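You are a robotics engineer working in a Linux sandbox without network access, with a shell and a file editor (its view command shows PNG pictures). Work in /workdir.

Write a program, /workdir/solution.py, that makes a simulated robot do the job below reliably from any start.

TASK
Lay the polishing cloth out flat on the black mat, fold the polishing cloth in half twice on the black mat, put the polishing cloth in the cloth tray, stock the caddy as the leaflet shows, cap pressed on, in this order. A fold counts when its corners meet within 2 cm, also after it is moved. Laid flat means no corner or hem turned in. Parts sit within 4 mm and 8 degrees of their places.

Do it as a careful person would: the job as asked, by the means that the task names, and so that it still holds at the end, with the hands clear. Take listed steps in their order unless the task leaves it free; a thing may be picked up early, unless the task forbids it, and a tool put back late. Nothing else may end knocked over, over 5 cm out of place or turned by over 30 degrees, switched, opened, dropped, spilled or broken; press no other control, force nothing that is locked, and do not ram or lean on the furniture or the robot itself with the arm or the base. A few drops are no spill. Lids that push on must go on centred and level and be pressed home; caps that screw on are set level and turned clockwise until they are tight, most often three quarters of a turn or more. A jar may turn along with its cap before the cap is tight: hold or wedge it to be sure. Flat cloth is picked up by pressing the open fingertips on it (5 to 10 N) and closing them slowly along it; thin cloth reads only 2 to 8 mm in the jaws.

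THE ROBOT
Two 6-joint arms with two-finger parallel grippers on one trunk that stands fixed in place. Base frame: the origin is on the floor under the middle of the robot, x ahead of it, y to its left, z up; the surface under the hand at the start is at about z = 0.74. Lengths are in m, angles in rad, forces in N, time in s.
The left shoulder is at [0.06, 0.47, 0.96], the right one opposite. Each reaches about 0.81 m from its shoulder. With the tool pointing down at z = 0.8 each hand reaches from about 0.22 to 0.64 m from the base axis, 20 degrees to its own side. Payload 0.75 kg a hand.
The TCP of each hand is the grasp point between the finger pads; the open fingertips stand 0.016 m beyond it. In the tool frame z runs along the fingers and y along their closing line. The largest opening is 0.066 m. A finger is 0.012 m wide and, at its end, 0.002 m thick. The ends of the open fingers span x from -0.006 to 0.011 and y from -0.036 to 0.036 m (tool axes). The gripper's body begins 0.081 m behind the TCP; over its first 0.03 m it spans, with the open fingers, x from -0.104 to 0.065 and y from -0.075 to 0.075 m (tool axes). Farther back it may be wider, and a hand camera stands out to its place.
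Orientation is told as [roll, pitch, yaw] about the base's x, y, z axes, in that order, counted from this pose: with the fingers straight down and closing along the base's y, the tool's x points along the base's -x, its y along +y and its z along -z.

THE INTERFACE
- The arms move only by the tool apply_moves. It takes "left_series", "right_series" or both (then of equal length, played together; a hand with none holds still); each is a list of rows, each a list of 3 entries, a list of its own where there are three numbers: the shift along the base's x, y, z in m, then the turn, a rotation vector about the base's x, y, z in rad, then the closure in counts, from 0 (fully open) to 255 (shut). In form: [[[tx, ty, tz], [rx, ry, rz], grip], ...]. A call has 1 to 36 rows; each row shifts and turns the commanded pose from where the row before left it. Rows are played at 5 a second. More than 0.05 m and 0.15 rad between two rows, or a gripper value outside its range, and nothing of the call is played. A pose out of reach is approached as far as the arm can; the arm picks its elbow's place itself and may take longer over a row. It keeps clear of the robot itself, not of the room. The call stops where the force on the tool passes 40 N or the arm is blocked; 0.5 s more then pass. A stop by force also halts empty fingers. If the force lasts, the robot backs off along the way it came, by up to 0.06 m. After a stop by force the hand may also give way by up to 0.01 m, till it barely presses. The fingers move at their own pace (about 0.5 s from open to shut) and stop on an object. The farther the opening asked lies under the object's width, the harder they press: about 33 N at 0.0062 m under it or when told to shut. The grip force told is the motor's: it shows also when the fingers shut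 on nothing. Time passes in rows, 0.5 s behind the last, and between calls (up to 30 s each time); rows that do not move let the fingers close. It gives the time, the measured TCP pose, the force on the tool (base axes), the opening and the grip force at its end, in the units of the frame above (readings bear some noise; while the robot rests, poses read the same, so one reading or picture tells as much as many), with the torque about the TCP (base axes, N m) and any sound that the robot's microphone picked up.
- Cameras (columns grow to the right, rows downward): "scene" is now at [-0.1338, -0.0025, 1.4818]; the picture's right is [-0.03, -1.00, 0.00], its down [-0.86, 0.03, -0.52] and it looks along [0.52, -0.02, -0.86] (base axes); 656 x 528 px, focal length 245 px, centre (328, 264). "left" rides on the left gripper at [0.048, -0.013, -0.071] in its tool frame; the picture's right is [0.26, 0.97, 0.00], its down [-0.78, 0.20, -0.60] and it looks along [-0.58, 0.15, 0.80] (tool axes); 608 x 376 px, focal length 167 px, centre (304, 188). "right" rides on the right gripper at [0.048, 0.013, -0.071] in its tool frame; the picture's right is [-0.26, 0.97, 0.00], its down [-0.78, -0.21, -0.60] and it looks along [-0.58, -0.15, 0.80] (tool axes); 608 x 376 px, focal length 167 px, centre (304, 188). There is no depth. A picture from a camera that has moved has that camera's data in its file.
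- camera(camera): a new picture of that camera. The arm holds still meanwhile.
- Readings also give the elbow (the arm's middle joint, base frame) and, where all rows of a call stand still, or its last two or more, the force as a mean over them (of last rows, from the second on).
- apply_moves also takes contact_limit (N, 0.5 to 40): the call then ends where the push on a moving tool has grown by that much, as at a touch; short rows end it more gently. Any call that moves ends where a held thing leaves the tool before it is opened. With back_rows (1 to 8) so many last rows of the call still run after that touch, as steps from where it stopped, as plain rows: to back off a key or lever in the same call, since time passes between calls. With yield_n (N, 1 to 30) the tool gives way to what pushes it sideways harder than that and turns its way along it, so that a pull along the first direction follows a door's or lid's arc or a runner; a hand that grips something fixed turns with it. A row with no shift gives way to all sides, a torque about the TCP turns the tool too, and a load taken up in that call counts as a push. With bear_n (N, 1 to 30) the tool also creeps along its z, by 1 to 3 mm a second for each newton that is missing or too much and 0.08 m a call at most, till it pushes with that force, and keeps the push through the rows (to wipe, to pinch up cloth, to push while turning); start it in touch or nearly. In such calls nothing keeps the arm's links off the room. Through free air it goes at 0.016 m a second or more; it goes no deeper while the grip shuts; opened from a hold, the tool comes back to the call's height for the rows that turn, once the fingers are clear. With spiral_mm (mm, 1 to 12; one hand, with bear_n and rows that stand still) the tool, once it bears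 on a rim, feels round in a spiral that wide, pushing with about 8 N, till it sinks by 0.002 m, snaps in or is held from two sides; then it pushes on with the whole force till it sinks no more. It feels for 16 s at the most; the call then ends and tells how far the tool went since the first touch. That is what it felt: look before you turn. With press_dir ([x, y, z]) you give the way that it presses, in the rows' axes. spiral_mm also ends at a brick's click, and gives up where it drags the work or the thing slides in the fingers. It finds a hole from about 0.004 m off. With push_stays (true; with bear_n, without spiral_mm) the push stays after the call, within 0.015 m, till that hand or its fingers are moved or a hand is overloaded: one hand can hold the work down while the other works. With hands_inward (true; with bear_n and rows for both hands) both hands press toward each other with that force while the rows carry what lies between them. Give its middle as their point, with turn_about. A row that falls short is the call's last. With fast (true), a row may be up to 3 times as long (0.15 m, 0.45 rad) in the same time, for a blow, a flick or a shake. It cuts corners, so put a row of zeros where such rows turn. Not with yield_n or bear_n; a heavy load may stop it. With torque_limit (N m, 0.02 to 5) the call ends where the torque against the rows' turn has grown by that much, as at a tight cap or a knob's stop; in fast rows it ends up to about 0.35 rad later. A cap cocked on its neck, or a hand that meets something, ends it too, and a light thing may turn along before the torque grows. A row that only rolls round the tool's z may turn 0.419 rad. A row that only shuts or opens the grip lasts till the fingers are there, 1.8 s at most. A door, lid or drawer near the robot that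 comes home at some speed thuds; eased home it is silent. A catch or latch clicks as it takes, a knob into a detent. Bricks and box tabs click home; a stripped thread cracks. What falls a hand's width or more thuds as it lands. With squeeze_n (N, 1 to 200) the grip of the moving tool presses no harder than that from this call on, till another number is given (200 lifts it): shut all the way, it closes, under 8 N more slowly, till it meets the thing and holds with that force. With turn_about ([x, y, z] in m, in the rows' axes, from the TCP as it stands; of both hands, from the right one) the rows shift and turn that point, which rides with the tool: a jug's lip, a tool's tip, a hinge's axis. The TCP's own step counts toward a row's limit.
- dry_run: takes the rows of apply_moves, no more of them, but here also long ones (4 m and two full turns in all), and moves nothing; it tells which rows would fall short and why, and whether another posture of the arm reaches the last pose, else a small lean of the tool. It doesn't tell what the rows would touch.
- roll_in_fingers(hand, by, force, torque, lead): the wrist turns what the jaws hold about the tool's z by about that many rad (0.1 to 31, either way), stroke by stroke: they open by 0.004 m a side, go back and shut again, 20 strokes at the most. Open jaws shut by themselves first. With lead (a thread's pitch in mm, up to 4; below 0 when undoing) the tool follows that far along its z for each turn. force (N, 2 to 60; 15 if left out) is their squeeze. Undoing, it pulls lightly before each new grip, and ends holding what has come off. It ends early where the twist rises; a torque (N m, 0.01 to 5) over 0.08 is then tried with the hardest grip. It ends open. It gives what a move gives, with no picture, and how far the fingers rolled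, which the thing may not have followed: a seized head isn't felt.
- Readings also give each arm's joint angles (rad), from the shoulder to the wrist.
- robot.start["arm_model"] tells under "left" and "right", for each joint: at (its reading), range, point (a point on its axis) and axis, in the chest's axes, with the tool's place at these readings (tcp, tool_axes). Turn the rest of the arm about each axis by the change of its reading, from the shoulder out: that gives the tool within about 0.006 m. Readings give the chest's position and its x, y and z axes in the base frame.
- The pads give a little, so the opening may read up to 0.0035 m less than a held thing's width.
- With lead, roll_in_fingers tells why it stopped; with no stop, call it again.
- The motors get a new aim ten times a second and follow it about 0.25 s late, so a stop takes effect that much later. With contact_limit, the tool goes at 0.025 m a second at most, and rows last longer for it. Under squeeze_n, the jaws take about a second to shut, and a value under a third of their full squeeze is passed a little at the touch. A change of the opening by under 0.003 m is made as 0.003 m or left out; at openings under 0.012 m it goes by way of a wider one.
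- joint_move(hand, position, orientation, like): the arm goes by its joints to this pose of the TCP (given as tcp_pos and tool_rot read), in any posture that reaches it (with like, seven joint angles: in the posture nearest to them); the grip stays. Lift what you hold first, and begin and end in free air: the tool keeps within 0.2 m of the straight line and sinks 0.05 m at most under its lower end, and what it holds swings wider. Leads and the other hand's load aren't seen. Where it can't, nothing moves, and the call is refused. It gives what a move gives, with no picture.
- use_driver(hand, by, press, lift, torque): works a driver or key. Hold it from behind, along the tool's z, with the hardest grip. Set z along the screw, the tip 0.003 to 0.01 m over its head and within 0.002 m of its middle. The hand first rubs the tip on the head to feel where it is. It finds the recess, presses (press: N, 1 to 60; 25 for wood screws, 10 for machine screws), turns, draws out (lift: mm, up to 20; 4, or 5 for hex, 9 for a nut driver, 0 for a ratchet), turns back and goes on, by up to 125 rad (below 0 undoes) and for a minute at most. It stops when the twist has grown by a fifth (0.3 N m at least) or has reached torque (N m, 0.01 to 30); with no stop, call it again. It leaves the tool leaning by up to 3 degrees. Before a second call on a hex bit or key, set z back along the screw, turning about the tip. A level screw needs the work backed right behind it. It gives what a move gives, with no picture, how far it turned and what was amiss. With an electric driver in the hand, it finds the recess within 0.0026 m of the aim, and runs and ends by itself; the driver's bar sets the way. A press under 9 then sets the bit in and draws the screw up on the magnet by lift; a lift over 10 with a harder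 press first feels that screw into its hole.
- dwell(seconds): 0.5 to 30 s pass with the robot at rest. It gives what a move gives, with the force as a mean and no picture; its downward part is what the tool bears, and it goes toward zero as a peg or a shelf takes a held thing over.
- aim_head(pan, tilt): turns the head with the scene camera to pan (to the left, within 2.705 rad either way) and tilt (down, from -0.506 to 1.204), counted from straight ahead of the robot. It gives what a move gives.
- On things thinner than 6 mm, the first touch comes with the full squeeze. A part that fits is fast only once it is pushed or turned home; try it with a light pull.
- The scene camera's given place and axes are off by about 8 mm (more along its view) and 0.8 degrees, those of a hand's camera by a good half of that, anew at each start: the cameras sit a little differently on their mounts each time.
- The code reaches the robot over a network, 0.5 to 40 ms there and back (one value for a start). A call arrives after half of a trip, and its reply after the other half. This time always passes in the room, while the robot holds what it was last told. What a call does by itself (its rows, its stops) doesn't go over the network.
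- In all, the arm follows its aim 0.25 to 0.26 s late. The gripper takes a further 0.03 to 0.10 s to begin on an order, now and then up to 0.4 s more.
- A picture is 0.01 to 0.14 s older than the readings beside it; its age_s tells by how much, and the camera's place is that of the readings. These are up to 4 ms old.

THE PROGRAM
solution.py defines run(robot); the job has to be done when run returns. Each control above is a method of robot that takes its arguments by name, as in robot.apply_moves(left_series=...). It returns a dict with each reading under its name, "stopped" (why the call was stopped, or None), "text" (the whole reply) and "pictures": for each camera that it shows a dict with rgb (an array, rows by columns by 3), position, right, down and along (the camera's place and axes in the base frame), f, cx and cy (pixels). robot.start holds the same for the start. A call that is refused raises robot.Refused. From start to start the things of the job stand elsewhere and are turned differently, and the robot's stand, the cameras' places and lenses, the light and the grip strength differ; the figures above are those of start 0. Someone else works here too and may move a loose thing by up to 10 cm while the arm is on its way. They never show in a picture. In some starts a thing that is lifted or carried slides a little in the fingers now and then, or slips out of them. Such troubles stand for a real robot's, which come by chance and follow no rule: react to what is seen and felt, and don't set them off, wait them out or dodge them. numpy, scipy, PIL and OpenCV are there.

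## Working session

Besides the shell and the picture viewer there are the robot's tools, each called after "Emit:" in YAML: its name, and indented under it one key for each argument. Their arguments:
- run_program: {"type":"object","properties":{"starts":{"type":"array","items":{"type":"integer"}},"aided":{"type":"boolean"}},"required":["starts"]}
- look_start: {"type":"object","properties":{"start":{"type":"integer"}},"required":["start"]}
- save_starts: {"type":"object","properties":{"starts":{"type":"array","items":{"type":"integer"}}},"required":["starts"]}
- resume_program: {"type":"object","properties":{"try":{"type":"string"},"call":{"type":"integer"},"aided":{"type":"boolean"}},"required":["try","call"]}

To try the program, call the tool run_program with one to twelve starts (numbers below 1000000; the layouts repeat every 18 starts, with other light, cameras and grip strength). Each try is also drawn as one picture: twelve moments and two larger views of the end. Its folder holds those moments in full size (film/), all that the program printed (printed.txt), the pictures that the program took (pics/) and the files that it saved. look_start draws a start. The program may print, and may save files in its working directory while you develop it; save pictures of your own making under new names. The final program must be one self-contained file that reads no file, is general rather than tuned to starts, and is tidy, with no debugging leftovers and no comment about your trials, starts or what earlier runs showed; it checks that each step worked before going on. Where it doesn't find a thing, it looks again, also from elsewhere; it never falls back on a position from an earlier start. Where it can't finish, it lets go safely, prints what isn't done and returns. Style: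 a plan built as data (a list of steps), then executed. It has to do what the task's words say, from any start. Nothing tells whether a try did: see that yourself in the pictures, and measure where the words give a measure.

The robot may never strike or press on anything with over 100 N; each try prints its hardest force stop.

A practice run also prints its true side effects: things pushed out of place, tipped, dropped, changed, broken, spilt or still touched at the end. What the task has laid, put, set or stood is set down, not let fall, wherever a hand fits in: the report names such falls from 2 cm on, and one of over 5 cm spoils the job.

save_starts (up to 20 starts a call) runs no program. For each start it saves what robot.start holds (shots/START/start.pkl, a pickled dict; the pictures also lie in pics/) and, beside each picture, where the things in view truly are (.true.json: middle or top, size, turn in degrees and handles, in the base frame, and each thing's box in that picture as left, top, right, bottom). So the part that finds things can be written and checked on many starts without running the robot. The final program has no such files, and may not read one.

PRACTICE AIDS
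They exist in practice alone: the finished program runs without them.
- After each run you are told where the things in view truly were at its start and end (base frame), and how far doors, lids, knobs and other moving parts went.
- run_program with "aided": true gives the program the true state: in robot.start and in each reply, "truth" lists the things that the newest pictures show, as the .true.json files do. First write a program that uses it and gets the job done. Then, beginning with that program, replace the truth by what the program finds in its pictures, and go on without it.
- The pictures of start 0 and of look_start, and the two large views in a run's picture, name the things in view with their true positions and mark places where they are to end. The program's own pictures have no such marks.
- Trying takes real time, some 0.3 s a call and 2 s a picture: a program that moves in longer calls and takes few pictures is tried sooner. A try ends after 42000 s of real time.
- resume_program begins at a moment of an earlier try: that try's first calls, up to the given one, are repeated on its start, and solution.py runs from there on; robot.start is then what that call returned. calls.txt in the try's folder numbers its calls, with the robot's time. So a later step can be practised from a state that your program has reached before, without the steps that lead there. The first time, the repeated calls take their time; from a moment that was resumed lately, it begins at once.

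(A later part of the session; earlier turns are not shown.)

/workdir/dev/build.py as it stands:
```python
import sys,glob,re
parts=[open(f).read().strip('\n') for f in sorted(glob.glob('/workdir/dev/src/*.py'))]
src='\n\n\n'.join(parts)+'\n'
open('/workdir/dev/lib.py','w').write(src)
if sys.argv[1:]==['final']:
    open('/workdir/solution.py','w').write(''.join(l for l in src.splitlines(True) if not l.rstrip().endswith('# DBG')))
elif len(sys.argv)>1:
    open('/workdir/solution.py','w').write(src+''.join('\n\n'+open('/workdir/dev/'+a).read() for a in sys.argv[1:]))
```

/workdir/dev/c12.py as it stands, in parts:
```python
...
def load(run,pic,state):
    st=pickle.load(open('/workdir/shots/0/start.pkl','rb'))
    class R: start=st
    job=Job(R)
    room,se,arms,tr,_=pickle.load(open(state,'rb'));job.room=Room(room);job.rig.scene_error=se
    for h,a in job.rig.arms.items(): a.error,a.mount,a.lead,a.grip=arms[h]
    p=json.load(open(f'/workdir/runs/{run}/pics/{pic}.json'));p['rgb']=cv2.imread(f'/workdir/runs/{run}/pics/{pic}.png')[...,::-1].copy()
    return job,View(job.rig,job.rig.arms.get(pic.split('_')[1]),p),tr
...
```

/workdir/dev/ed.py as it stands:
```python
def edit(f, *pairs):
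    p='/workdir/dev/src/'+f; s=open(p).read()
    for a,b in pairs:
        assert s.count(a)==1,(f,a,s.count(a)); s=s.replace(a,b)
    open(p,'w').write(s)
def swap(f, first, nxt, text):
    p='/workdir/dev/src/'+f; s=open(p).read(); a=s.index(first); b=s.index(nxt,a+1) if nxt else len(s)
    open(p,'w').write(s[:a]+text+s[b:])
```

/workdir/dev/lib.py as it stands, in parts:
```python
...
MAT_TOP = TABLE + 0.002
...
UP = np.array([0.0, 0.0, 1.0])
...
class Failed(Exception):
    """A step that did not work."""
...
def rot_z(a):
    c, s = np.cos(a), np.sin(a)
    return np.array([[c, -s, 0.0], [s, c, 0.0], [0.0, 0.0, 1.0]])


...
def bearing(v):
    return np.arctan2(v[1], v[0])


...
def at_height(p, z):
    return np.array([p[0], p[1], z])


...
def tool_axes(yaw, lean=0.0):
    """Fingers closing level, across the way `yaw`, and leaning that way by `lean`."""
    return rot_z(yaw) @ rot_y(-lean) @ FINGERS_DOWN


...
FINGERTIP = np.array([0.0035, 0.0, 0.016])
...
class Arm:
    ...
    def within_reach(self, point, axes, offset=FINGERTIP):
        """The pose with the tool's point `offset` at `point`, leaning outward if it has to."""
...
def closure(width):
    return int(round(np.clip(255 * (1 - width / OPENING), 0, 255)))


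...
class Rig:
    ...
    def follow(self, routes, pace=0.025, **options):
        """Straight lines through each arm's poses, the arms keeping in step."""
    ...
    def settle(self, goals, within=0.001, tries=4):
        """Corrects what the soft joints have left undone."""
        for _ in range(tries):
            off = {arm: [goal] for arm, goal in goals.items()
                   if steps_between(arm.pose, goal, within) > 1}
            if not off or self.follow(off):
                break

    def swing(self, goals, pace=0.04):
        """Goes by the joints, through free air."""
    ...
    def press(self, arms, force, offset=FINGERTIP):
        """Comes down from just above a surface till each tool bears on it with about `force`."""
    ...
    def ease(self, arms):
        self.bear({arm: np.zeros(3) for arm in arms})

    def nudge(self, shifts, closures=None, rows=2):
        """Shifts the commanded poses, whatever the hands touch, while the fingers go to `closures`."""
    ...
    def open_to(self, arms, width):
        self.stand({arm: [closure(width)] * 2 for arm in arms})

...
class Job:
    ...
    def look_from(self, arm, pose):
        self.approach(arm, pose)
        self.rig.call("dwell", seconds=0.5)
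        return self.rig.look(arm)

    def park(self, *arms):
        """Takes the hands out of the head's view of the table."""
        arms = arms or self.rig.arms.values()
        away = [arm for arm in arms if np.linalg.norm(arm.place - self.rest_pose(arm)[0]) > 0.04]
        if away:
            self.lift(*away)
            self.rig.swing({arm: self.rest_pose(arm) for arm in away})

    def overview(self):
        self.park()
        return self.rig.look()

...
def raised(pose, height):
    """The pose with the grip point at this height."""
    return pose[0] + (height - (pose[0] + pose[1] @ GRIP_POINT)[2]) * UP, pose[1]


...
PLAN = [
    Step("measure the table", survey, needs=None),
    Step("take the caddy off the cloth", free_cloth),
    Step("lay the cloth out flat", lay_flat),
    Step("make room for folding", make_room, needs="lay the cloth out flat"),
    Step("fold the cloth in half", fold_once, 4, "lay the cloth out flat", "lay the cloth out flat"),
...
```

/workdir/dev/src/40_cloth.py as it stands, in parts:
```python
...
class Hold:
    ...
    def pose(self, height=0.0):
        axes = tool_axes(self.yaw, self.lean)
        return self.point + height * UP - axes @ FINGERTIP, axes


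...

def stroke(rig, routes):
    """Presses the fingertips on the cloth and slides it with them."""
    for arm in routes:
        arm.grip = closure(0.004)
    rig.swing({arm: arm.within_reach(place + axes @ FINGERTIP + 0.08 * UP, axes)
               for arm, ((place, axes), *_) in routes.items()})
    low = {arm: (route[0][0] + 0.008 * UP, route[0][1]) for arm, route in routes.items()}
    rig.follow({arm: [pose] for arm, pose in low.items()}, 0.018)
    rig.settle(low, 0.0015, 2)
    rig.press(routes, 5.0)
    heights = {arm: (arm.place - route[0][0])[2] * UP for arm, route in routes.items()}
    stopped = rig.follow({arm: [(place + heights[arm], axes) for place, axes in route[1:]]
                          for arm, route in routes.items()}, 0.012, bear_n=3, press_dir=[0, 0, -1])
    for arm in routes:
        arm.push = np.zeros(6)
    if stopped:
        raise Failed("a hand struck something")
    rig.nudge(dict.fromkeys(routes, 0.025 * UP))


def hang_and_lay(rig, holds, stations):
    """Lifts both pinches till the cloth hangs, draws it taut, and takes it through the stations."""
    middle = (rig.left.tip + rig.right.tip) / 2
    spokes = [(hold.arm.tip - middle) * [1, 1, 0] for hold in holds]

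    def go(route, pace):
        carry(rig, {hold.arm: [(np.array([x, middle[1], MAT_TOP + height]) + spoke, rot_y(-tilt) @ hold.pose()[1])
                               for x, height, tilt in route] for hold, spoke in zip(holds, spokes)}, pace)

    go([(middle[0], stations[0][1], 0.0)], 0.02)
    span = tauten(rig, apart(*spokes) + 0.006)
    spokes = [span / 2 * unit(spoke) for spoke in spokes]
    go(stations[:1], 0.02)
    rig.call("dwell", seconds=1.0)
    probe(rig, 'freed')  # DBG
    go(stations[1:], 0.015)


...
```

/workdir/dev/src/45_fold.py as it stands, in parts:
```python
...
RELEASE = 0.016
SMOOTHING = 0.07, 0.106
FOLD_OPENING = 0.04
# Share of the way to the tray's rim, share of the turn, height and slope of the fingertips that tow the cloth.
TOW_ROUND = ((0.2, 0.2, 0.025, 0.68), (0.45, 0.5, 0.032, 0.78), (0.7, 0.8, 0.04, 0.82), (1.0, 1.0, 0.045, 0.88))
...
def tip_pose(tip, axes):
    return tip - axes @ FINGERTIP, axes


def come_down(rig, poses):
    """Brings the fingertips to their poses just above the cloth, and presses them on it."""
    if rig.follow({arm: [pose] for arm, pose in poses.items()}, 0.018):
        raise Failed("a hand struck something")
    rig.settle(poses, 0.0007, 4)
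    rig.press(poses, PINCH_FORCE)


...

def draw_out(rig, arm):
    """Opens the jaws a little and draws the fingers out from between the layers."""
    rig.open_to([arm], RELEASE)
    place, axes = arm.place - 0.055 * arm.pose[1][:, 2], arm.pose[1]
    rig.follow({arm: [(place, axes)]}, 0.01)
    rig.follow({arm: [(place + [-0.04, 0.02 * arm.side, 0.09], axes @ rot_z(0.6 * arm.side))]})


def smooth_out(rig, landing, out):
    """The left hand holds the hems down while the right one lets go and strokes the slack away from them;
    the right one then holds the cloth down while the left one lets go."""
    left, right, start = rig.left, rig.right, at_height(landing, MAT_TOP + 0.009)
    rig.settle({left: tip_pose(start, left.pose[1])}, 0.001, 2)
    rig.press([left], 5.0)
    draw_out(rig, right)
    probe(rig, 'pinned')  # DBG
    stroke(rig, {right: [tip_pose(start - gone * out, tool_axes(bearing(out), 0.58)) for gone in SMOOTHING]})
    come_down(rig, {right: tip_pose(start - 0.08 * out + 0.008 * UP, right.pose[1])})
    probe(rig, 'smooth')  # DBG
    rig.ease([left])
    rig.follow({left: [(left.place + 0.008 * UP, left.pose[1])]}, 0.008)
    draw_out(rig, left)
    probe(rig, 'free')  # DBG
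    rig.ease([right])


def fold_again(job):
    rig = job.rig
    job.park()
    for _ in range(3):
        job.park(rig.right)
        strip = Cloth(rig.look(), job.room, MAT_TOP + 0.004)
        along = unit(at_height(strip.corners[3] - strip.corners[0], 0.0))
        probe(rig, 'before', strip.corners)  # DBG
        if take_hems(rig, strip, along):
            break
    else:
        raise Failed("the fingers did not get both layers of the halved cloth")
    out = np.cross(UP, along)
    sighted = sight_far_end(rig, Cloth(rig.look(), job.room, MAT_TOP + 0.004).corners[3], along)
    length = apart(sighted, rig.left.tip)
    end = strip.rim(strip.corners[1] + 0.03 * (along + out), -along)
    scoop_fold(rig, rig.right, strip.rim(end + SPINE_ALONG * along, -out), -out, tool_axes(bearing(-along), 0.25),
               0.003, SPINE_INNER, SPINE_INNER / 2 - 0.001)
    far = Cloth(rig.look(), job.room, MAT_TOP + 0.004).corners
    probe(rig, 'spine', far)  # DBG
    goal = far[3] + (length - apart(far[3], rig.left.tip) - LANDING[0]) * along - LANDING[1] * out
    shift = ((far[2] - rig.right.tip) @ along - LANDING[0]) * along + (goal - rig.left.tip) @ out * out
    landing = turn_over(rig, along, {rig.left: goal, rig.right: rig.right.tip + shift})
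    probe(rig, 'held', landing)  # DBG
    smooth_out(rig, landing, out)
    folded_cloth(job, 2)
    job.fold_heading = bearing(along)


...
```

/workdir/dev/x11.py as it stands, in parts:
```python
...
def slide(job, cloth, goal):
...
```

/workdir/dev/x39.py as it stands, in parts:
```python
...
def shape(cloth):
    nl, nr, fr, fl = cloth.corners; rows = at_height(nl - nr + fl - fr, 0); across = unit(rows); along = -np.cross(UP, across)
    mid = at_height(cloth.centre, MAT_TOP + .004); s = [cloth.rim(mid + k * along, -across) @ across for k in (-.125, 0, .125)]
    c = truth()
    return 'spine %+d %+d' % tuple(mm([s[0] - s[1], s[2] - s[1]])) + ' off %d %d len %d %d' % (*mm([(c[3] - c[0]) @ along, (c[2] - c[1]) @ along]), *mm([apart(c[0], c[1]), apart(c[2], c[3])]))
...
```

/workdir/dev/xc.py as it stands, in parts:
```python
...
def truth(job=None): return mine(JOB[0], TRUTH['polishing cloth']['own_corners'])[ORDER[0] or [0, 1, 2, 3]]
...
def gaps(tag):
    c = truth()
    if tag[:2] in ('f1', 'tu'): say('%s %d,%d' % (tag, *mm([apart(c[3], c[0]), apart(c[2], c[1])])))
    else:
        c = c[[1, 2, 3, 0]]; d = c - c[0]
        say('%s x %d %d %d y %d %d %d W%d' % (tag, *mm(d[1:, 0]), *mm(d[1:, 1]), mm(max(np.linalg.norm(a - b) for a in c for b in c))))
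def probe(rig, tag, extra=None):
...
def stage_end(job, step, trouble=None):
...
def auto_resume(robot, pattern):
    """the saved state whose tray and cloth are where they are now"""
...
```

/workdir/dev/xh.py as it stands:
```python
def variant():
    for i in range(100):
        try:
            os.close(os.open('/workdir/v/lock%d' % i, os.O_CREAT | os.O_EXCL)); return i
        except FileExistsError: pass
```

```bash
cd /workdir && cat > dev/r20.py <<'EOF'
# r20.py AXIS RUNS: budget of fold 2 in the strip's frame
import sys,glob,pickle,numpy as np
np.set_printoptions(precision=1,suppress=True,linewidth=200)
rows=[]; AX=sys.argv[1]
for d in sorted(sum([glob.glob('runs/'+p) for p in sys.argv[2:]],[])):
    try: R=pickle.load(open(d+'/res.pkl','rb'))
    except Exception: continue
    g=lambda tag,st=None:[r for r in R if r['tag']==tag and (st is None or r['stage']==st)]
    if not g('end','f2') or not g('held'): continue
    b,f,si,s,h,p,sm,e=g('before')[-1],g('front')[-1],g('sighted')[-1],g('spine')[-1],g('held')[-1],g('pinned')[-1],g('smooth')[-1],g('end','f2')[-1]
    al=f['extra'][3]; u=(al if AX=='x' else np.cross([0,0,1],al))*1e3
    c=lambda r:r['c'][[1,2,3,0]]@u
    row=[np.degrees(np.arctan2(al[1],al[0])),b['extra'][0]@u-c(b)[2:].min(), f['extra'][2]@u-c(b)[2:].mean(), f['extra'][0]*1e3, c(f)[2:].mean()-c(b)[2:].mean(), c(si)[2:].mean()-c(b)[2:].mean(),
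         si['L']@u-c(si)[2:].mean(), s['L']@u-c(s)[2:].mean(),
         si['extra'][1]@u-c(si)[:2].max(), si['extra'][0]@u-c(si)[:2].max(), c(s)[:2].mean()-c(si)[:2].mean(), h['extra']@u-c(s)[:2].mean(), (h['L']-h['extra'])@u,
         c(h)[:2].mean()-c(s)[:2].mean(), c(h)[2:].mean()-h['L']@u, (sm['L']-h['L'])@u, c(e)[2:].mean()-c(h)[2:].mean(), c(e)[:2].mean()-c(h)[:2].mean(), c(e)[2:].mean()-c(e)[:2].mean()]
    rows.append(row); print(d[5:8],d[-3:],' '.join('%5.0f'%v for v in row))
print('       ',' '.join('%5s'%v for v in 'yaw hNear mouth aside mvArc mvGrp flap flap2 hFar rFar mvLow goal miss lowFl flapH drift top low ERR'.split()))
a=np.array(rows); print('mean   ',' '.join('%5.1f'%v for v in a.mean(0))); print('sd     ',' '.join('%5.1f'%v for v in a.std(0))); print('corr   ',' '.join('%5.2f'%v for v in np.corrcoef(a.T)[-1]))
np.save('/tmp/a.npy',a)
EOF
python3 dev/r20.py x '157*' '158*'; python3 dev/r20.py y '158*'
```

```text
157 546     2    -2    45    -0     4     8    43    42     1    -1     0   -46    -0     3    40    -0     3     1    -8
157 547     3    -2    44    -3     2     5    43    42    -1    -0    -1   -43    -0    -3    36     2     5    -1     1
157 548     1    -2    46    -4     4    15    32    36     3     2    -0   -46    -1    -4    37     3    10    10    -6
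157 550    -2    -2    43    -5    -0     4    42    42     3    -1    -3   -41    -0     1    39     2     3     0    -0
157 557    -0    -2    44    -0     5    -1    50    50     5     3     0   -42    -2     3    42     4     4     2    -3
157 558     0    -2    44    -1     4     9    41    43     8     3    -2   -42     0    -1    37    -1     7     1     2
157 560     2    -2    43    -5    -2     8    39    39     8     3    -2   -38     1     4    32     1     4    -0    -5
157 575     2    -2    43     0     2    11    41    41     4     1    -1   -42     0     0    36    -1     2    -1    -3
157 576     1    -3    44     1     4     8    43    42     4     1    -1   -46     1     1    39     0     4     1    -3
157 578     2    -2    45    -3     2     8    42    42     5     3     0   -44     0     2    37     1    -5    -0   -14
157 594    -1     1    44     0     4    14    36    36     6     3     1   -45    -0    -0    41    -0    -3    -1    -6
157 596     2    -2    43    -0     2    17    34    35     7     3    -2   -42    -0    -1    31     1     2    -3    -5
158 597     0    -3    43    -1     5     7    41    42     1    -0    -2   -40     1     4    39    -2     2     1    -3
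158 598     1    -3    43    -1     2     8    41    42     4    -1     1   -44     0     2    37    -1     3     0    -7
158 599     2    -3    44    -1     4     6    42    43    -3     0     0   -39     0     5    38     1     5    -0    -1
158 600    -2     0    47    -4     1     9    40    42     1     2     0   -40    -0    -0    33     1     3    -1    -3
158 601    -1     2    44    -2     4     2    46    45    -1    -1    -5   -36    -1     2    41     3     7     5     3
158 602    -2    -2    43    -3    -0     3    43    43     3     1    -1   -41    -0    -2    33     1     8     1     2
158 603     2    -3    45    -5    -2     9    39    40     2    -0     0   -42    -1     1    38     2     6     2    -2
158 604    -1    -1    44    -3     4     8    41    40    -2     2    -1   -36     1     9    36    -3    -4    -5    -7
158 605    -3     1    44    -4     1     7    40    40     3     1     3   -42    -1    -6    40     2    -1    -0     2
158 606    -1     1    44    -1     4     8    42    41     4     1     1   -43    -0    -1    34     2     2     3   -10
158 607    -1    -0    45    -4     1    -4    52    51    -4    -0    -5   -31     1     1    38     2    12     3    16
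158 608     1    -2    45    -2     2    11    39    39     2     0     0   -42     0     0    36     1     1     1    -7
          yaw hNear mouth aside mvArc mvGrp  flap flap2  hFar  rFar mvLow  goal  miss lowFl flapH drift   top   low   ERR
mean      0.3  -1.4  44.1  -2.4   2.4   7.5  41.3  41.5   2.6   1.0  -0.9 -41.4  -0.1   0.7  37.1   0.8   3.3   0.8  -2.7
sd        1.6   1.4   0.9   1.9   2.0   4.6   4.1   3.6   3.2   1.4   1.7   3.5   0.7   3.0   2.8   1.6   3.9   2.7   5.6
corr    -0.36  0.18  0.07 -0.26 -0.25 -0.65  0.54  0.59 -0.48 -0.31 -0.53  0.65  0.03 -0.20  0.18  0.35  0.69  0.18  1.00
158 597     0    -0    -1    -1    -3    -9   -35   -35    -3    -3    -0   -37    -0     0    31    -0    11    -4     8
158 598     1     2    -0    -1    -3    -7   -33   -33    -7    -7    -2   -37    -0     1    28    -2     6    -5     1
158 599     2     3     2    -1    -7   -10   -30   -30    -2    -2    -0   -36    -1     1    25     1     7    -1    -5
158 600    -2     5     2    -4    -5   -13   -28   -25    -2    -2    -1   -39    -1    -1    24     0    10    -1    -4
158 601    -1     3     3    -2    -4    -7   -32   -32    -2    -2    -7   -36    -1     3    31    -0     7    -1     1
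158 602    -2     1     1    -3    -5   -12   -29   -27    -5    -5    -3   -39    -1     2    28     0    10    -3    -1
158 603     2    -0     1    -5    -6   -11   -29   -28    -6    -6     0   -39    -0     1    25    -1     6    -2    -6
158 604    -1     2     2    -3     1   -11   -30   -30     1     1   -12   -36     1     0    26    -4    10    -1     2
158 605    -3     4     3    -4     4   -11   -26   -27    -7    -7   -11   -38    -2     5    21     5    18     3    -9
158 606    -1     4     2    -1    -2   -12   -27   -28    -6    -6    -1   -42    -1     3    24    -0    12    -1   -10
158 607    -1     2     2    -4    -4    -8   -32   -32     1     1   -14   -37    -1     1    29    -0     4    -2    -3
158 608     1    -0     2    -2    -7   -11   -29   -30    -3    -3     0   -38    -1     3    27     1    12    -2    -1
          yaw hNear mouth aside mvArc mvGrp  flap flap2  hFar  rFar mvLow  goal  miss lowFl flapH drift   top   low   ERR
mean     -0.4   2.1   1.6  -2.8  -3.4 -10.2 -30.0 -29.7  -3.4  -3.4  -4.3 -37.9  -0.7   1.6  26.7  -0.1   9.5  -1.6  -2.4
sd        1.5   1.6   1.1   1.5   3.1   1.8   2.4   2.7   2.6   2.6   5.0   1.7   0.7   1.5   3.0   2.0   3.6   1.8   4.8
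corr     0.12 -0.50 -0.62  0.34 -0.06  0.47 -0.82 -0.72  0.36  0.36  0.03  0.60  0.55 -0.37  0.79 -0.48 -0.21 -0.67  1.00
```

```bash
cd /workdir && cat dev/x61.py; ls runs/158_start603 runs/158_start606 runs/158_start604; cat > dev/x62.py <<'EOF'
def closeups(job):
    rig = job.rig; c = truth()[[1, 2]].mean(0)
    job.rig.left.grip = 0
    job.look_from(rig.left, rig.left.within_reach(c + [-0.02, -0.03, 0.05], tool_axes(-0.3)))
    job.look_from(rig.left, rig.left.within_reach(c + [-0.01, -0.02, 0.03], tool_axes(-0.3 - np.pi + 0.6)))
def main(robot):
    try:
        job = auto_resume(robot, '158*'); job.overview(); gaps('f2')
        closeups(job); job.park()
    finally: print(' | '.join(LINE))
EOF
python3 dev/build.py dbg.py xh.py xc.py x62.py
```

```text
def main(robot):
    PICS.extend(['sighted', 'hem', 'smooth']); PROBES.extend(['pinned', 'free']); STOP[0] = True; STAGE[0] = 'f2'
    try:
        job = auto_resume(robot, '148*')
        for step in PLAN[6:8]:
            step.action(job); stage_end(job, step)
    finally: print(' | '.join(LINE))
runs/158_start603:
calls.txt
film
film.png
pics
poses.txt
printed.txt
res.pkl
solution.py
state116.pkl
state130.pkl
state232.pkl
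state264.pkl
state37.pkl
state81.pkl

runs/158_start604:
calls.txt
film
film.png
pics
poses.txt
printed.txt
res.pkl
solution.py
state112.pkl
state145.pkl
state158.pkl
state266.pkl
state296.pkl
state37.pkl

runs/158_start606:
calls.txt
film
film.png
pics
poses.txt
printed.txt
res.pkl
solution.py
state131.pkl
state166.pkl
state183.pkl
state288.pkl
state318.pkl
state37.pkl
```

Emit:
resume_program:
  try: "158_start603"
  call: 232
  aided: true

```text
start 603: the program ran to its end; ended at 361 s after 15 calls; force stops 0; side effects: none; picture: runs/159_start603/film.png
truly, at the start (base frame, m): polishing cloth middle [0.35, 0.335, 0.74], its own corners [[0.223, 0.517, 0.741], [0.19, 0.22, 0.706], [0.468, 0.161, 0.743], [0.521, 0.458, 0.741]], 100% lying open; black mat top [0.455, -0.05, 0.742], turned -90.0 degrees; cloth tray top [0.394, -0.402, 0.744], turned -95.0 degrees; cleaning caddy middle [0.578, 0.24, 0.756], turned -138.0 degrees; dropper bottle middle [0.579, -0.333, 0.78], turned -178.0 degrees; dust blower middle [0.579, -0.467, 0.797], turned 62.0 degrees; swab tube middle [0.652, -0.556, 0.78], turned -134.0 degrees; dropper cap middle [0.582, -0.547, 0.75], turned -125.0 degrees; cloth tray middle [0.394, -0.402, 0.752], turned -95.0 degrees
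truly, at the end (base frame, m): polishing cloth middle [0.506, -0.03, 0.747], its own corners [[0.565, 0.05, 0.748], [0.56, 0.054, 0.743], [0.566, 0.049, 0.744], [0.566, 0.055, 0.746]], 26% lying open; black mat top [0.455, -0.05, 0.742], turned -90.0 degrees; cloth tray top [0.394, -0.402, 0.744], turned -95.0 degrees; cleaning caddy middle [0.578, 0.24, 0.756], turned -138.0 degrees; dropper bottle middle [0.579, -0.333, 0.78], turned -178.0 degrees; dust blower middle [0.579, -0.467, 0.797], turned 62.0 degrees; swab tube middle [0.652, -0.556, 0.78], turned -134.0 degrees; dropper cap middle [0.582, -0.547, 0.75], turned -125.0 degrees; cloth tray middle [0.394, -0.402, 0.752], turned -95.0 degrees
f2 x 6 6 5 y -5 1 -4 W8
```

```bash
cd /workdir && ls runs/159_start603/pics | grep png; sed -n 225,250p runs/159_start603/calls.txt | cut -c1-110; sed -n 225,236p runs/158_start603/calls.txt | cut -c1-110; python3 dev/tv.py '158*' f2 6 0.11; python3 - <<'EOF'
import cv2,glob,numpy as np
a=cv2.imread('/workdir/v/a.png')
fs=sorted(glob.glob('/workdir/runs/159_start603/pics/*left.png'))[-2:]
b=np.hstack([cv2.resize(cv2.imread(f),(948,586),interpolation=cv2.INTER_CUBIC) for f in fs])
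cv2.imwrite('/workdir/v/a.png',np.vstack([a,b[:,:a.shape[1]]]))
EOF
```

```text
268_scene.png
269_scene.png
271_scene.png
275_left.png
281_left.png
225 323.0 s apply_moves
226 324.8 s apply_moves
227 327.1 s apply_moves
228 328.6 s apply_moves
229 332.4 s apply_moves
230 335.8 s joint_move
231 335.8 s camera
232 336.0 s camera
233 336.0 s camera
234 337.1 s dwell
235 337.1 s camera
236 340.9 s apply_moves
237 342.4 s apply_moves
238 343.4 s dwell
239 343.4 s camera
240 344.8 s apply_moves
241 349.3 s apply_moves
242 350.5 s joint_move
243 352.6 s apply_moves
244 353.7 s dwell
245 353.7 s camera
246 355.2 s apply_moves
247 360.8 s apply_moves
225 317.8 s apply_moves
226 319.5 s apply_moves
227 321.9 s apply_moves
228 323.4 s apply_moves
229 327.1 s apply_moves
230 330.9 s joint_move
231 331.0 s camera
232 331.2 s camera
233 331.2 s camera
234 331.4 s camera
235 334.9 s joint_move
236 337.0 s apply_moves
```

View /workdir/v/a.png

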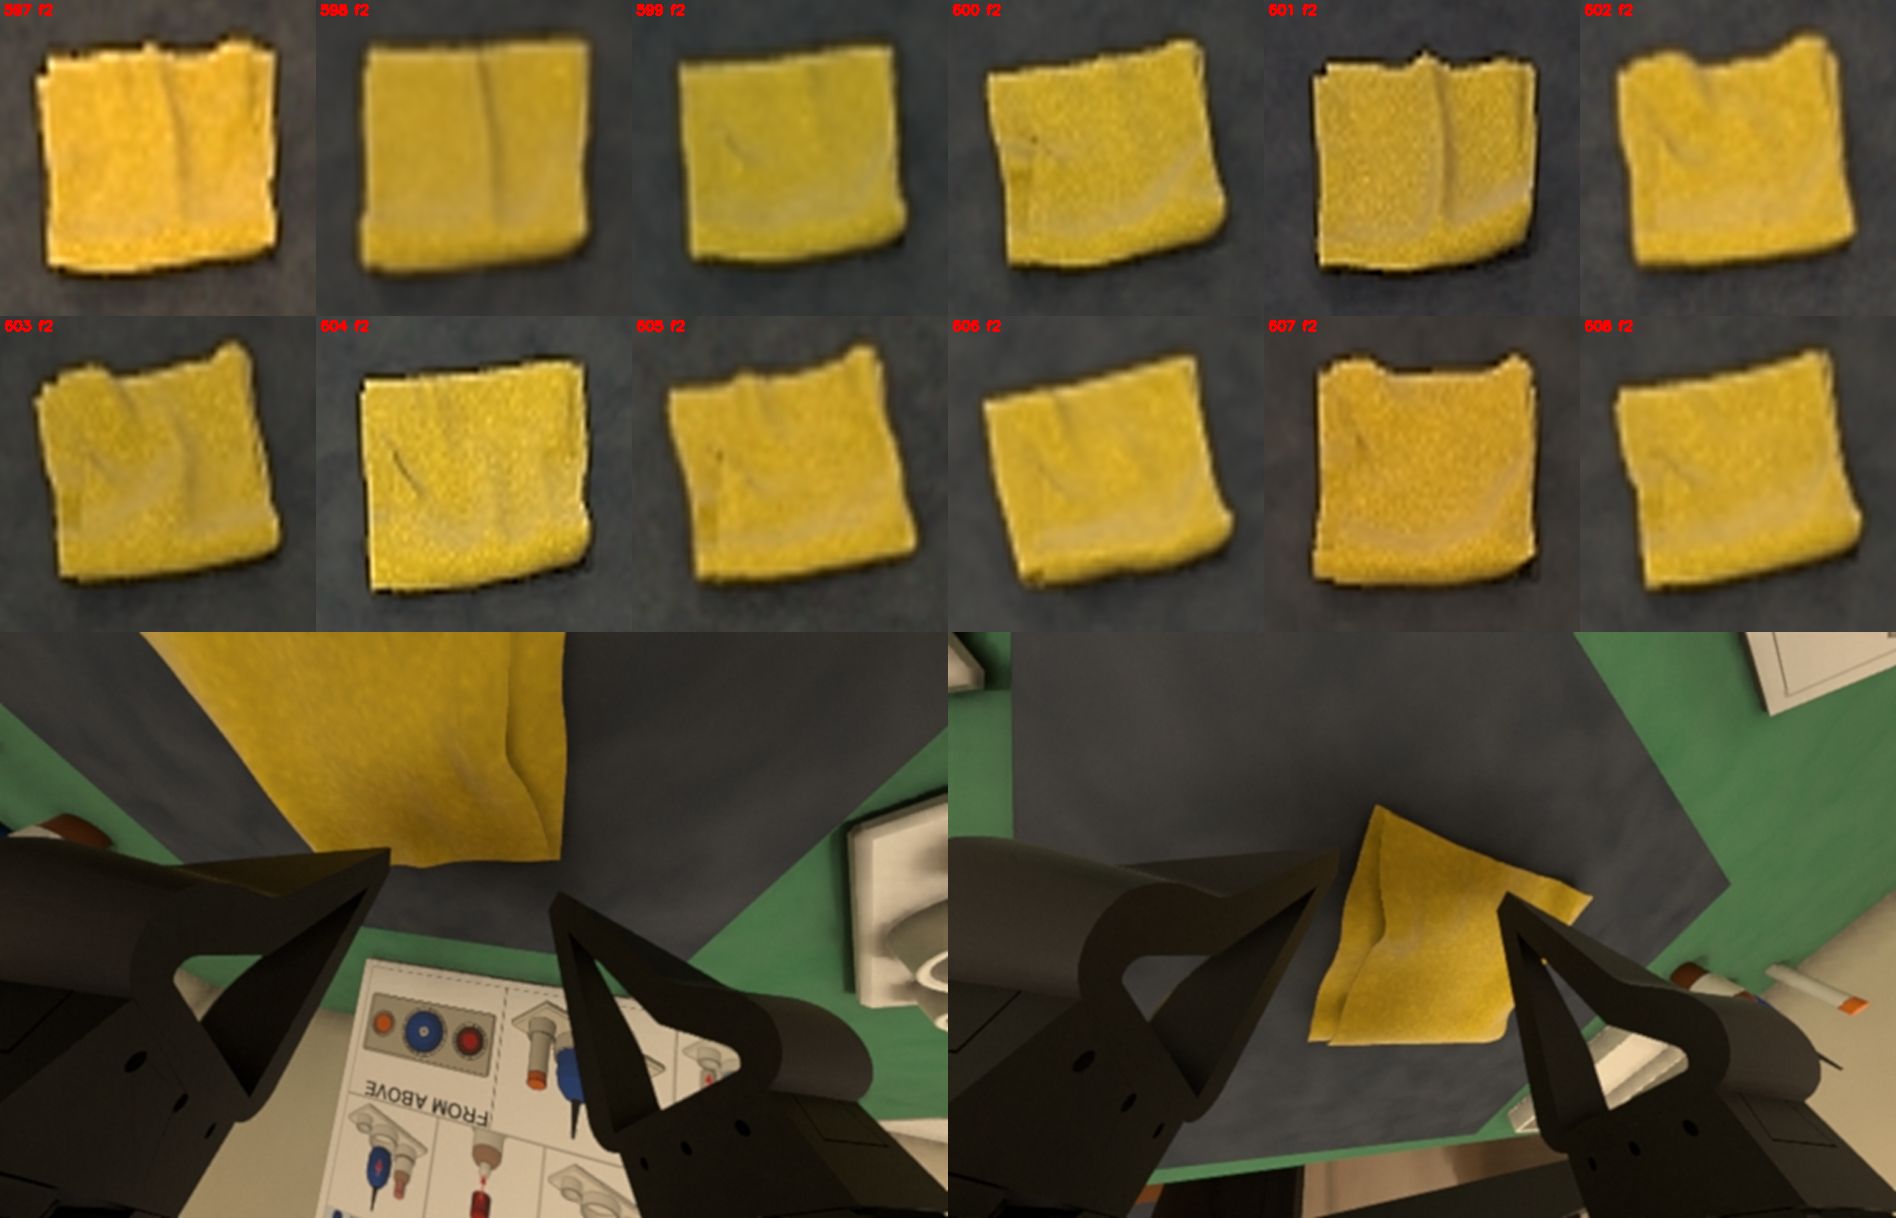

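```bash
cd /workdir/dev && cat > /tmp/e3.py <<'EOF'
from ed import *
swap('40_cloth.py', 'def stroke(rig, routes):', 'def hang_and_lay', '''def slide(rig, routes):
    """Presses the fingertips on the cloth and slides it with them."""
    low = {arm: (route[0][0] + 0.008 * UP, route[0][1]) for arm, route in routes.items()}
    rig.follow({arm: [pose] for arm, pose in low.items()}, 0.018)
    rig.settle(low, 0.0015, 2)
    rig.press(routes, 5.0)
    heights = {arm: (arm.place - route[0][0])[2] * UP for arm, route in routes.items()}
    probe(rig, 'pressed')  # DBG
    stopped = rig.follow({arm: [(place + heights[arm], axes) for place, axes in route[1:]]
                          for arm, route in routes.items()}, 0.012, bear_n=3, press_dir=[0, 0, -1])
    for arm in routes:
        arm.push = np.zeros(6)
    if stopped:
        raise Failed("a hand struck something")
    probe(rig, 'slid')  # DBG
    rig.nudge(dict.fromkeys(routes, 0.025 * UP))


def stroke(rig, routes):
    for arm in routes:
        arm.grip = closure(0.004)
    rig.swing({arm: arm.within_reach(place + axes @ FINGERTIP + 0.08 * UP, axes)
               for arm, ((place, axes), *_) in routes.items()})
    slide(rig, routes)


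''')
swap('45_fold.py', 'def draw_out', 'def fold_again', '''def draw_out(rig, arm):
    """Opens the jaws a little and draws the fingers out from between the layers."""
    rig.open_to([arm], RELEASE)
    rig.follow({arm: [(arm.place - 0.055 * arm.pose[1][:, 2], arm.pose[1])]}, 0.01)


def roll_back(rig, arm):
    rig.follow({arm: [(arm.place + [-0.04, 0.02 * arm.side, 0.09], arm.pose[1] @ rot_z(0.6 * arm.side))]})


def smooth_out(rig, landing, along):
    """The left hand holds the hems down while the right one lets go and strokes the slack away from them;
    the right one then holds the cloth down while the left one lets go and strokes the corner flat."""
    left, right, start, out = rig.left, rig.right, at_height(landing, MAT_TOP + 0.009), np.cross(UP, along)
    axes = left.pose[1]
    rig.settle({left: tip_pose(start, axes)}, 0.001, 2)
    rig.press([left], 5.0)
    draw_out(rig, right)
    roll_back(rig, right)
    probe(rig, 'pinned')  # DBG
    stroke(rig, {right: [tip_pose(start - gone * out, tool_axes(bearing(out), 0.58)) for gone in SMOOTHING]})
    come_down(rig, {right: tip_pose(start - 0.08 * out + 0.008 * UP, right.pose[1])})
    probe(rig, 'smooth')  # DBG
    rig.ease([left])
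    rig.follow({left: [(left.place + 0.008 * UP, axes)]}, 0.008)
    draw_out(rig, left)
    probe(rig, 'free')  # DBG
    corner = [tip_pose(start + a * along + b * out, axes) for a, b in CORNER_STROKE]
    left.grip = closure(0.004)
    rig.follow({left: [raised(corner[0], 0.04)]})
    slide(rig, {left: corner})
    probe(rig, 'ironed')  # DBG
    roll_back(rig, left)
    rig.ease([right])


''')
edit('45_fold.py', ("smooth_out(rig, landing, out)\n    folded", "smooth_out(rig, landing, along)\n    folded"),
 ("SMOOTHING = 0.07, 0.106\n", "SMOOTHING = 0.07, 0.106\nCORNER_STROKE = (0.018, 0.006), (0.021, 0.022)\n"))
EOF
PYTHONPATH=. python3 /tmp/e3.py; grep -n -A3 "def raised" src/*.py; cat > x63.py <<'EOF'
def main(robot):
    PICS.extend(['free', 'ironed']); PROBES.extend(['pinned', 'smooth', 'pressed', 'slid']); STOP[0] = True; STAGE[0] = 'f2'
    try:
        job = auto_resume(robot, '158*')
        for step in PLAN[6:8]:
            step.action(job); stage_end(job, step)
    finally: print(' | '.join(LINE))
EOF
```

```text
src/55_plan.py:36:def raised(pose, height):
src/55_plan.py-37-    """The pose with the grip point at this height."""
src/55_plan.py-38-    return pose[0] + (height - (pose[0] + pose[1] @ GRIP_POINT)[2]) * UP, pose[1]
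src/55_plan.py-39-
```

```bash
cd /workdir/dev && python3 - <<'EOF'
from ed import *
edit('45_fold.py', ("[raised(corner[0], 0.04)]", "[(corner[0][0] + 0.04 * UP, axes)]"))
EOF
cd /workdir; python3 dev/build.py dbg.py xh.py xc.py x63.py
```

```text
(no output)
```

Emit:
resume_program:
  try: "158_start605"
  call: 134
  aided: true

```text
start 605: the program ran to its end; ended at 335 s after 111 calls; force stops 0; side effects: lens cloth is still touched; picture: runs/160_start605/film.png
truly, at the start (base frame, m): polishing cloth middle [0.35, 0.292, 0.74], its own corners [[0.216, 0.469, 0.741], [0.188, 0.169, 0.713], [0.475, 0.123, 0.742], [0.516, 0.422, 0.741]], 100% lying open; black mat top [0.455, -0.1, 0.742], turned -90.0 degrees; cloth tray top [0.373, -0.461, 0.744], turned -88.0 degrees; cleaning caddy middle [0.615, 0.242, 0.756], turned -178.0 degrees; dropper bottle middle [0.527, -0.577, 0.78], turned 100.0 degrees; dust blower middle [0.695, -0.478, 0.797], turned -38.0 degrees; swab tube middle [0.597, -0.456, 0.78], turned -54.0 degrees; dropper cap middle [0.632, -0.402, 0.75], turned -170.0 degrees; cloth tray middle [0.373, -0.461, 0.752], turned -88.0 degrees
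truly, at the end (base frame, m): polishing cloth middle [0.492, -0.049, 0.747], its own corners [[0.558, 0.022, 0.752], [0.551, 0.031, 0.743], [0.557, 0.029, 0.745], [0.552, 0.035, 0.746]], 26% lying open; black mat top [0.455, -0.1, 0.742], turned -90.0 degrees; cloth tray top [0.373, -0.461, 0.744], turned -88.0 degrees; cleaning caddy middle [0.615, 0.242, 0.756], turned -178.0 degrees; dropper bottle middle [0.527, -0.577, 0.78], turned 100.0 degrees; dust blower middle [0.695, -0.478, 0.797], turned -38.0 degrees; swab tube middle [0.597, -0.456, 0.78], turned -54.0 degrees; dropper cap middle [0.632, -0.402, 0.75], turned -170.0 degrees; leaflet middle [0.859, 0.031, 0.873], turned -93.0 degrees; cloth tray middle [0.373, -0.461, 0.752], turned -88.0 degrees
t-2/7 | dz-2.2 | s0.1
ERR Failed("a place is out of the left arm's reach") ['main:2607', 'fold_again:1519', 'smooth_out:1488', 'follow:323']
```

```bash
cd /workdir; python3 dev/st.py '160*' free,ironed | grep -v " tow"
```

```text
605 lifted [333.  -6. 775.] [222.  54.   1.] [228.  52.   4.] [-42.  32.  35.] [-33.  34.  28.]
605 sighted [329.  -0. 763.] [225.  49.   1.] [231.  47.   4.] [-41.  32.  21.] [-34.  33.  16.]
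605  spine [324.  -1. 761.] [230.  37.   1.] [235.  35.   4.] [-44.  29.  21.] [-34.  33.  14.]
605    hem [477.   0. 803.] [78. 34.  1.] [84. 32.  4.] [30. 32. 85.] [11. 26. 99.]
605   held [517.  -0. 758.] [38. 37.  1.] [44. 35.  4.] [37. 30. 29.] [34. 17. 45.]
605 pinned [517.  -1. 750.] [39. 38.  1.] [44. 36.  3.] [35. 33. 23.] [36. 24. 30.]
605 pressed [517.  -1. 750.] [39. 38.  1.] [44. 36.  3.] [35. 33. 22.] [36. 25. 30.]
605   slid [515.  -3. 750.] [39. 36.  1.] [44. 34.  2.] [36. 31. 23.] [39. 20. 29.]
605 smooth [515.  -3. 750.] [38. 37.  1.] [43. 35.  2.] [35. 32. 23.] [39. 23. 27.]
605   free [514.  41. 789.] [38. -7.  1.] [44. -9.  3.] [39. -3.  4.] [ 45. -16.  10.]
```

View /workdir/v/a.png

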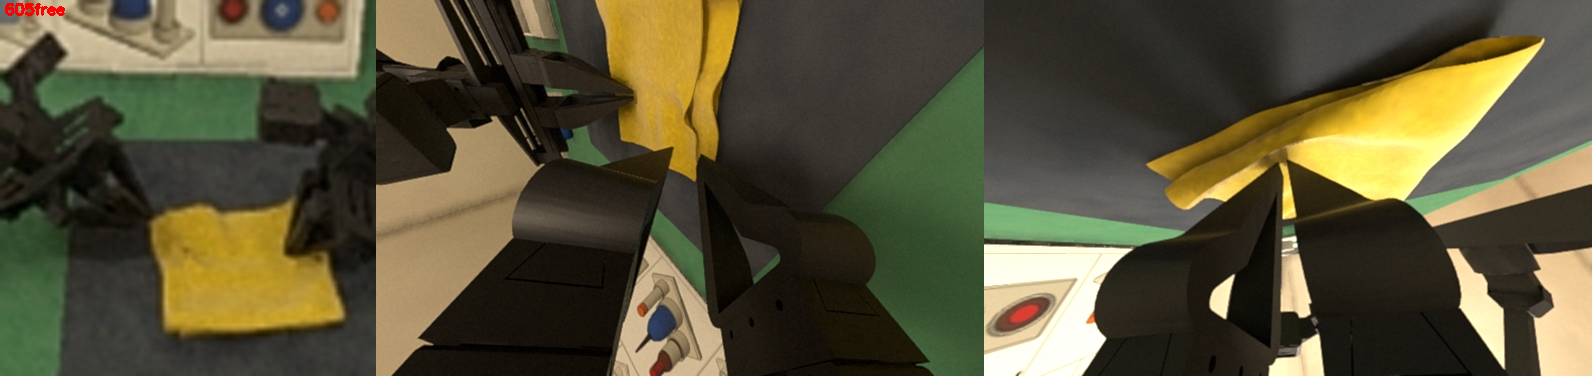

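```bash
cd /workdir/dev && python3 - <<'EOF'
from ed import *
edit('45_fold.py', ("""    corner = [tip_pose(start + a * along + b * out, axes) for a, b in CORNER_STROKE]
""", """    corner = [tip_pose(start + a * along + b * out, axes @ rot_z(0.3)) for a, b in CORNER_STROKE]
"""), ("[(corner[0][0] + 0.04 * UP, axes)]", "[(corner[0][0] + 0.04 * UP, corner[0][1])]"))
EOF
cd /workdir; python3 dev/build.py dbg.py xh.py xc.py x63.py
```

```text
(no output)
```

Emit:
resume_program:
  try: "158_start605"
  call: 134
  aided: true

```text
start 605: the program ran to its end; ended at 385 s after 153 calls; force stops 0; side effects: none; picture: runs/161_start605/film.png
truly, at the start (base frame, m): polishing cloth middle [0.35, 0.292, 0.74], its own corners [[0.216, 0.469, 0.741], [0.188, 0.169, 0.713], [0.475, 0.123, 0.742], [0.516, 0.422, 0.741]], 100% lying open; black mat top [0.455, -0.1, 0.742], turned -90.0 degrees; cloth tray top [0.373, -0.461, 0.744], turned -88.0 degrees; cleaning caddy middle [0.615, 0.242, 0.756], turned -178.0 degrees; dropper bottle middle [0.527, -0.577, 0.78], turned 100.0 degrees; dust blower middle [0.695, -0.478, 0.797], turned -38.0 degrees; swab tube middle [0.597, -0.456, 0.78], turned -54.0 degrees; dropper cap middle [0.632, -0.402, 0.75], turned -170.0 degrees; cloth tray middle [0.373, -0.461, 0.752], turned -88.0 degrees
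truly, at the end (base frame, m): polishing cloth middle [0.381, -0.457, 0.749], its own corners [[0.299, -0.387, 0.745], [0.319, -0.379, 0.745], [0.32, -0.375, 0.748], [0.307, -0.388, 0.746]], 28% lying open; black mat top [0.455, -0.1, 0.742], turned -90.0 degrees; cloth tray top [0.373, -0.461, 0.744], turned -88.0 degrees; cleaning caddy middle [0.615, 0.242, 0.756], turned -178.0 degrees; dropper bottle middle [0.527, -0.577, 0.78], turned 100.0 degrees; dust blower middle [0.695, -0.478, 0.797], turned -38.0 degrees; swab tube middle [0.597, -0.456, 0.78], turned -54.0 degrees; dropper cap middle [0.632, -0.402, 0.75], turned -170.0 degrees; cloth tray middle [0.373, -0.461, 0.752], turned -88.0 degrees
t-4/8 | dz-2.5 | s0.1 | f2@255 x 5 -9 -4 y -2 12 15 W20 | w8.1 | tray@287 x 1 -12 -20 y 4 -9 -8 W24
```

```bash
cd /workdir; python3 dev/st.py '161*' free,ironed | grep -v " tow"
```

```text
605 lifted [330.  -3. 772.] [233.  44.   1.] [238.  42.   4.] [-40.  34.  39.] [-39.  39.  33.]
605 sighted [327.  -0. 763.] [236.  42.   1.] [241.  40.   4.] [-39.  34.  29.] [-38.  39.  22.]
605  spine [322.  -1. 761.] [238.  37.   1.] [243.  35.   4.] [-40.  35.  27.] [-39.  39.  21.]
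605    hem [482.   2. 801.] [80. 35.  1.] [85. 32.  4.] [21. 33. 95.] [27. 30. 99.]
605   held [523.   2. 757.] [44. 35.  1.] [49. 33.  4.] [36. 30. 39.] [46. 26. 36.]
605 pinned [522.   2. 750.] [43. 35.  1.] [48. 33.  4.] [35. 30. 32.] [45. 24. 32.]
605 pressed [522.   1. 751.] [43. 35.  1.] [48. 33.  4.] [35. 29. 32.] [45. 24. 33.]
605   slid [521.   0. 751.] [43. 34.  1.] [48. 31.  3.] [35. 29. 33.] [46. 24. 33.]
605 smooth [521.  -0. 751.] [44. 34.  1.] [49. 32.  3.] [35. 31. 33.] [46. 27. 28.]
605   free [515.  43. 787.] [ 49. -10.   1.] [ 54. -12.   4.] [41.  1.  4.] [50. -5.  6.]
605 pressed [540.   8. 751.] [24. 26.  1.] [29. 24.  5.] [15. 37.  5.] [24. 31.  8.]
605   slid [535.  15. 751.] [24. 24.  1.] [28. 22.  2.] [15. 34.  5.] [21. 33.  9.]
605 ironed [536.  27. 758.] [25. 10.  1.] [30.  8.  3.] [16. 22.  2.] [21. 25.  3.]
605    end [536.  27. 758.] [25. 10.  1.] [30.  8.  3.] [16. 22.  2.] [21. 25.  3.]
605 picked [ 195.  441. 1011.] [ 365. -404.    1.] [ 370. -406.    3.] [ 355. -392.    1.] [ 360. -390.    2.]
605    end [ 195.  441. 1011.] [ 128. -819.    3.] [ 129. -815.    6.] [ 117. -828.    4.] [ 108. -827.    3.]
```

View /workdir/v/a.png

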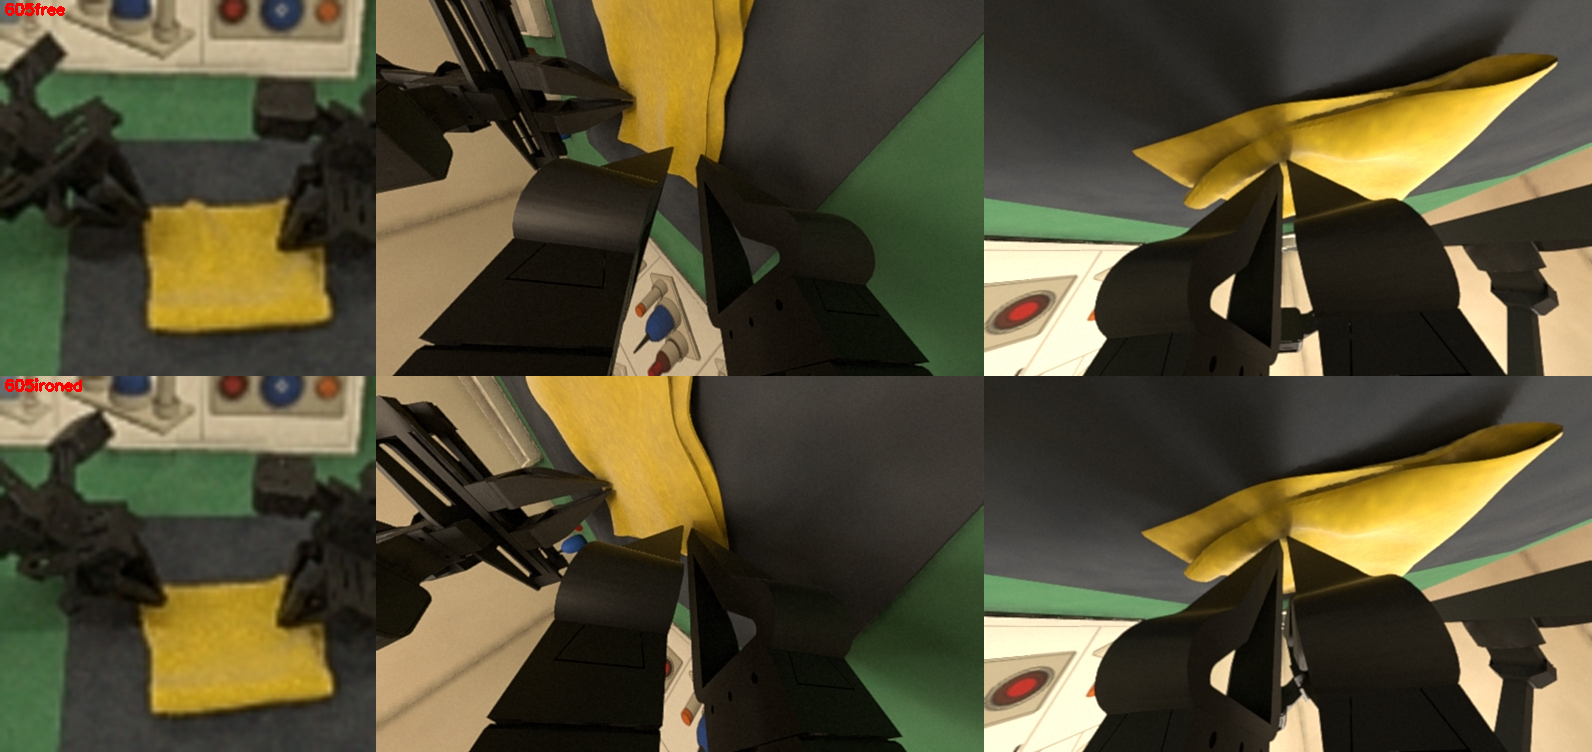

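```bash
cd /workdir; sed -n 1,60p dev/src/20_calib.py; cat > dev/fl.py <<'EOF'
# pictures round the hem grip
import sys,glob,os,cv2,pickle,json,numpy as np
def pics_at(r,call):
    calls=[l.split() for l in open(r+'/calls.txt') if l.split() and l.split()[0].isdigit()]
    pics=sorted(glob.glob(r+'/pics/*.png'),key=lambda f:int(os.path.basename(f).split('_')[0]))
    n=sum(1 for c in calls if c[3].startswith('camera') and int(c[0])>call)
    return pics[:len(pics)-n]
def last(ps,name): return [p for p in ps if p.endswith(name+'.png')][-1]
if __name__=='__main__':
  rows=[]
  for r in sorted(sum([glob.glob('/workdir/runs/'+p) for p in sys.argv[1:]],[])):
    R=pickle.load(open(r+'/res.pkl','rb')); x=[x for x in R if x['tag']=='sighted'][-1]; ps=pics_at(r,x['call'])
    h=[x for x in R if x['tag']=='hem'][-1]
    s=cv2.resize(cv2.imread(last(ps,'scene'))[235:329,280:374],(376,376),interpolation=cv2.INTER_CUBIC); cv2.putText(s,r[-3:],(4,14),0,.5,(0,0,255),2)
    rows.append(np.hstack([s,cv2.imread(last(ps,'left'))[:,100:500],cv2.imread(last(ps,'right')),cv2.imread(last(pics_at(r,h['call']),'left'))[:,50:550]]))
  cv2.imwrite('/workdir/v/a.png',np.vstack(rows))
EOF
python3 dev/fl.py '158_start60[67]' '161*'
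```

```text
# ---------------------------------------------------------------- cameras

TABLE_GREEN = np.array([66.0, 100.0, 64.0], np.float32)


class View:
    """A picture with the true place of its camera."""

    def __init__(self, rig, arm, picture):
        self.rig, self.arm = rig, arm
        self.rgb = np.asarray(picture["rgb"])
        self.balanced = balance(self.rgb)
        self.f, self.centre = picture["f"], np.array([picture["cx"], picture["cy"]]) - 0.5
        self.given = np.asarray(picture["position"], float), picture_axes(picture)
        if arm:
            axes = self.given[1] @ arm.mount[1].T
            self.joints = arm.refine(arm.joints, self.given[0] - axes @ arm.mount[0], axes)
            self.width = arm.width
        self.place, self.axes = self.pose()

    def pose(self, error=None):
        if self.arm:
            return self.arm.camera_pose(self.joints, error)
        e = self.rig.scene_error if error is None else error
        return self.given[0] + e[:3], turn(e[3:]) @ self.given[1]

    def pixels(self, points):
        c = (np.asarray(points) - self.place) @ self.axes
        return self.centre + self.f * c[..., :2] / np.maximum(c[..., 2:], 1e-3)

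    def rays(self, pixels):
        c = (np.asarray(pixels, float) - self.centre) / self.f
        return np.concatenate([c, np.ones_like(c[..., :1])], -1) @ self.axes.T

    def on_level(self, pixels, z):
        d = self.rays(pixels)
        return self.place + d * (z - self.place[2]) / np.minimum(d[..., 2:], -1e-3)

    def colours(self, points):
        pixels = self.pixels(points)
        return np.stack([sample(self.balanced[..., k], pixels) for k in range(3)], -1)

    def shows(self, pixels, margin=2):
        size = np.array(self.rgb.shape[1::-1])
        return ((pixels >= margin) & (pixels < size - 1 - margin)).all(-1)


def sample(image, pixels):
    return ndimage.map_coordinates(image, [pixels[..., 1], pixels[..., 0]], order=1, mode="nearest")


def edge_points(channel, strength, blur=1.0):
    """Places of steepest rise, finer than a pixel, with the way of the rise."""
    smooth = cv2.GaussianBlur(channel.astype(np.float32), (0, 0), blur)
    slope = np.dstack([cv2.Sobel(smooth, cv2.CV_32F, 1, 0), cv2.Sobel(smooth, cv2.CV_32F, 0, 1)]) / 8
    size = np.linalg.norm(slope, axis=2)
    v, u = np.nonzero(size[4:-4, 4:-4] > strength)
    v, u = v + 4, u + 4
    points, normals, peak = np.c_[u, v].astype(float), slope[v, u] / size[v, u, None], size[v, u]
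    before, after = sample(size, points - normals), sample(size, points + normals)
```

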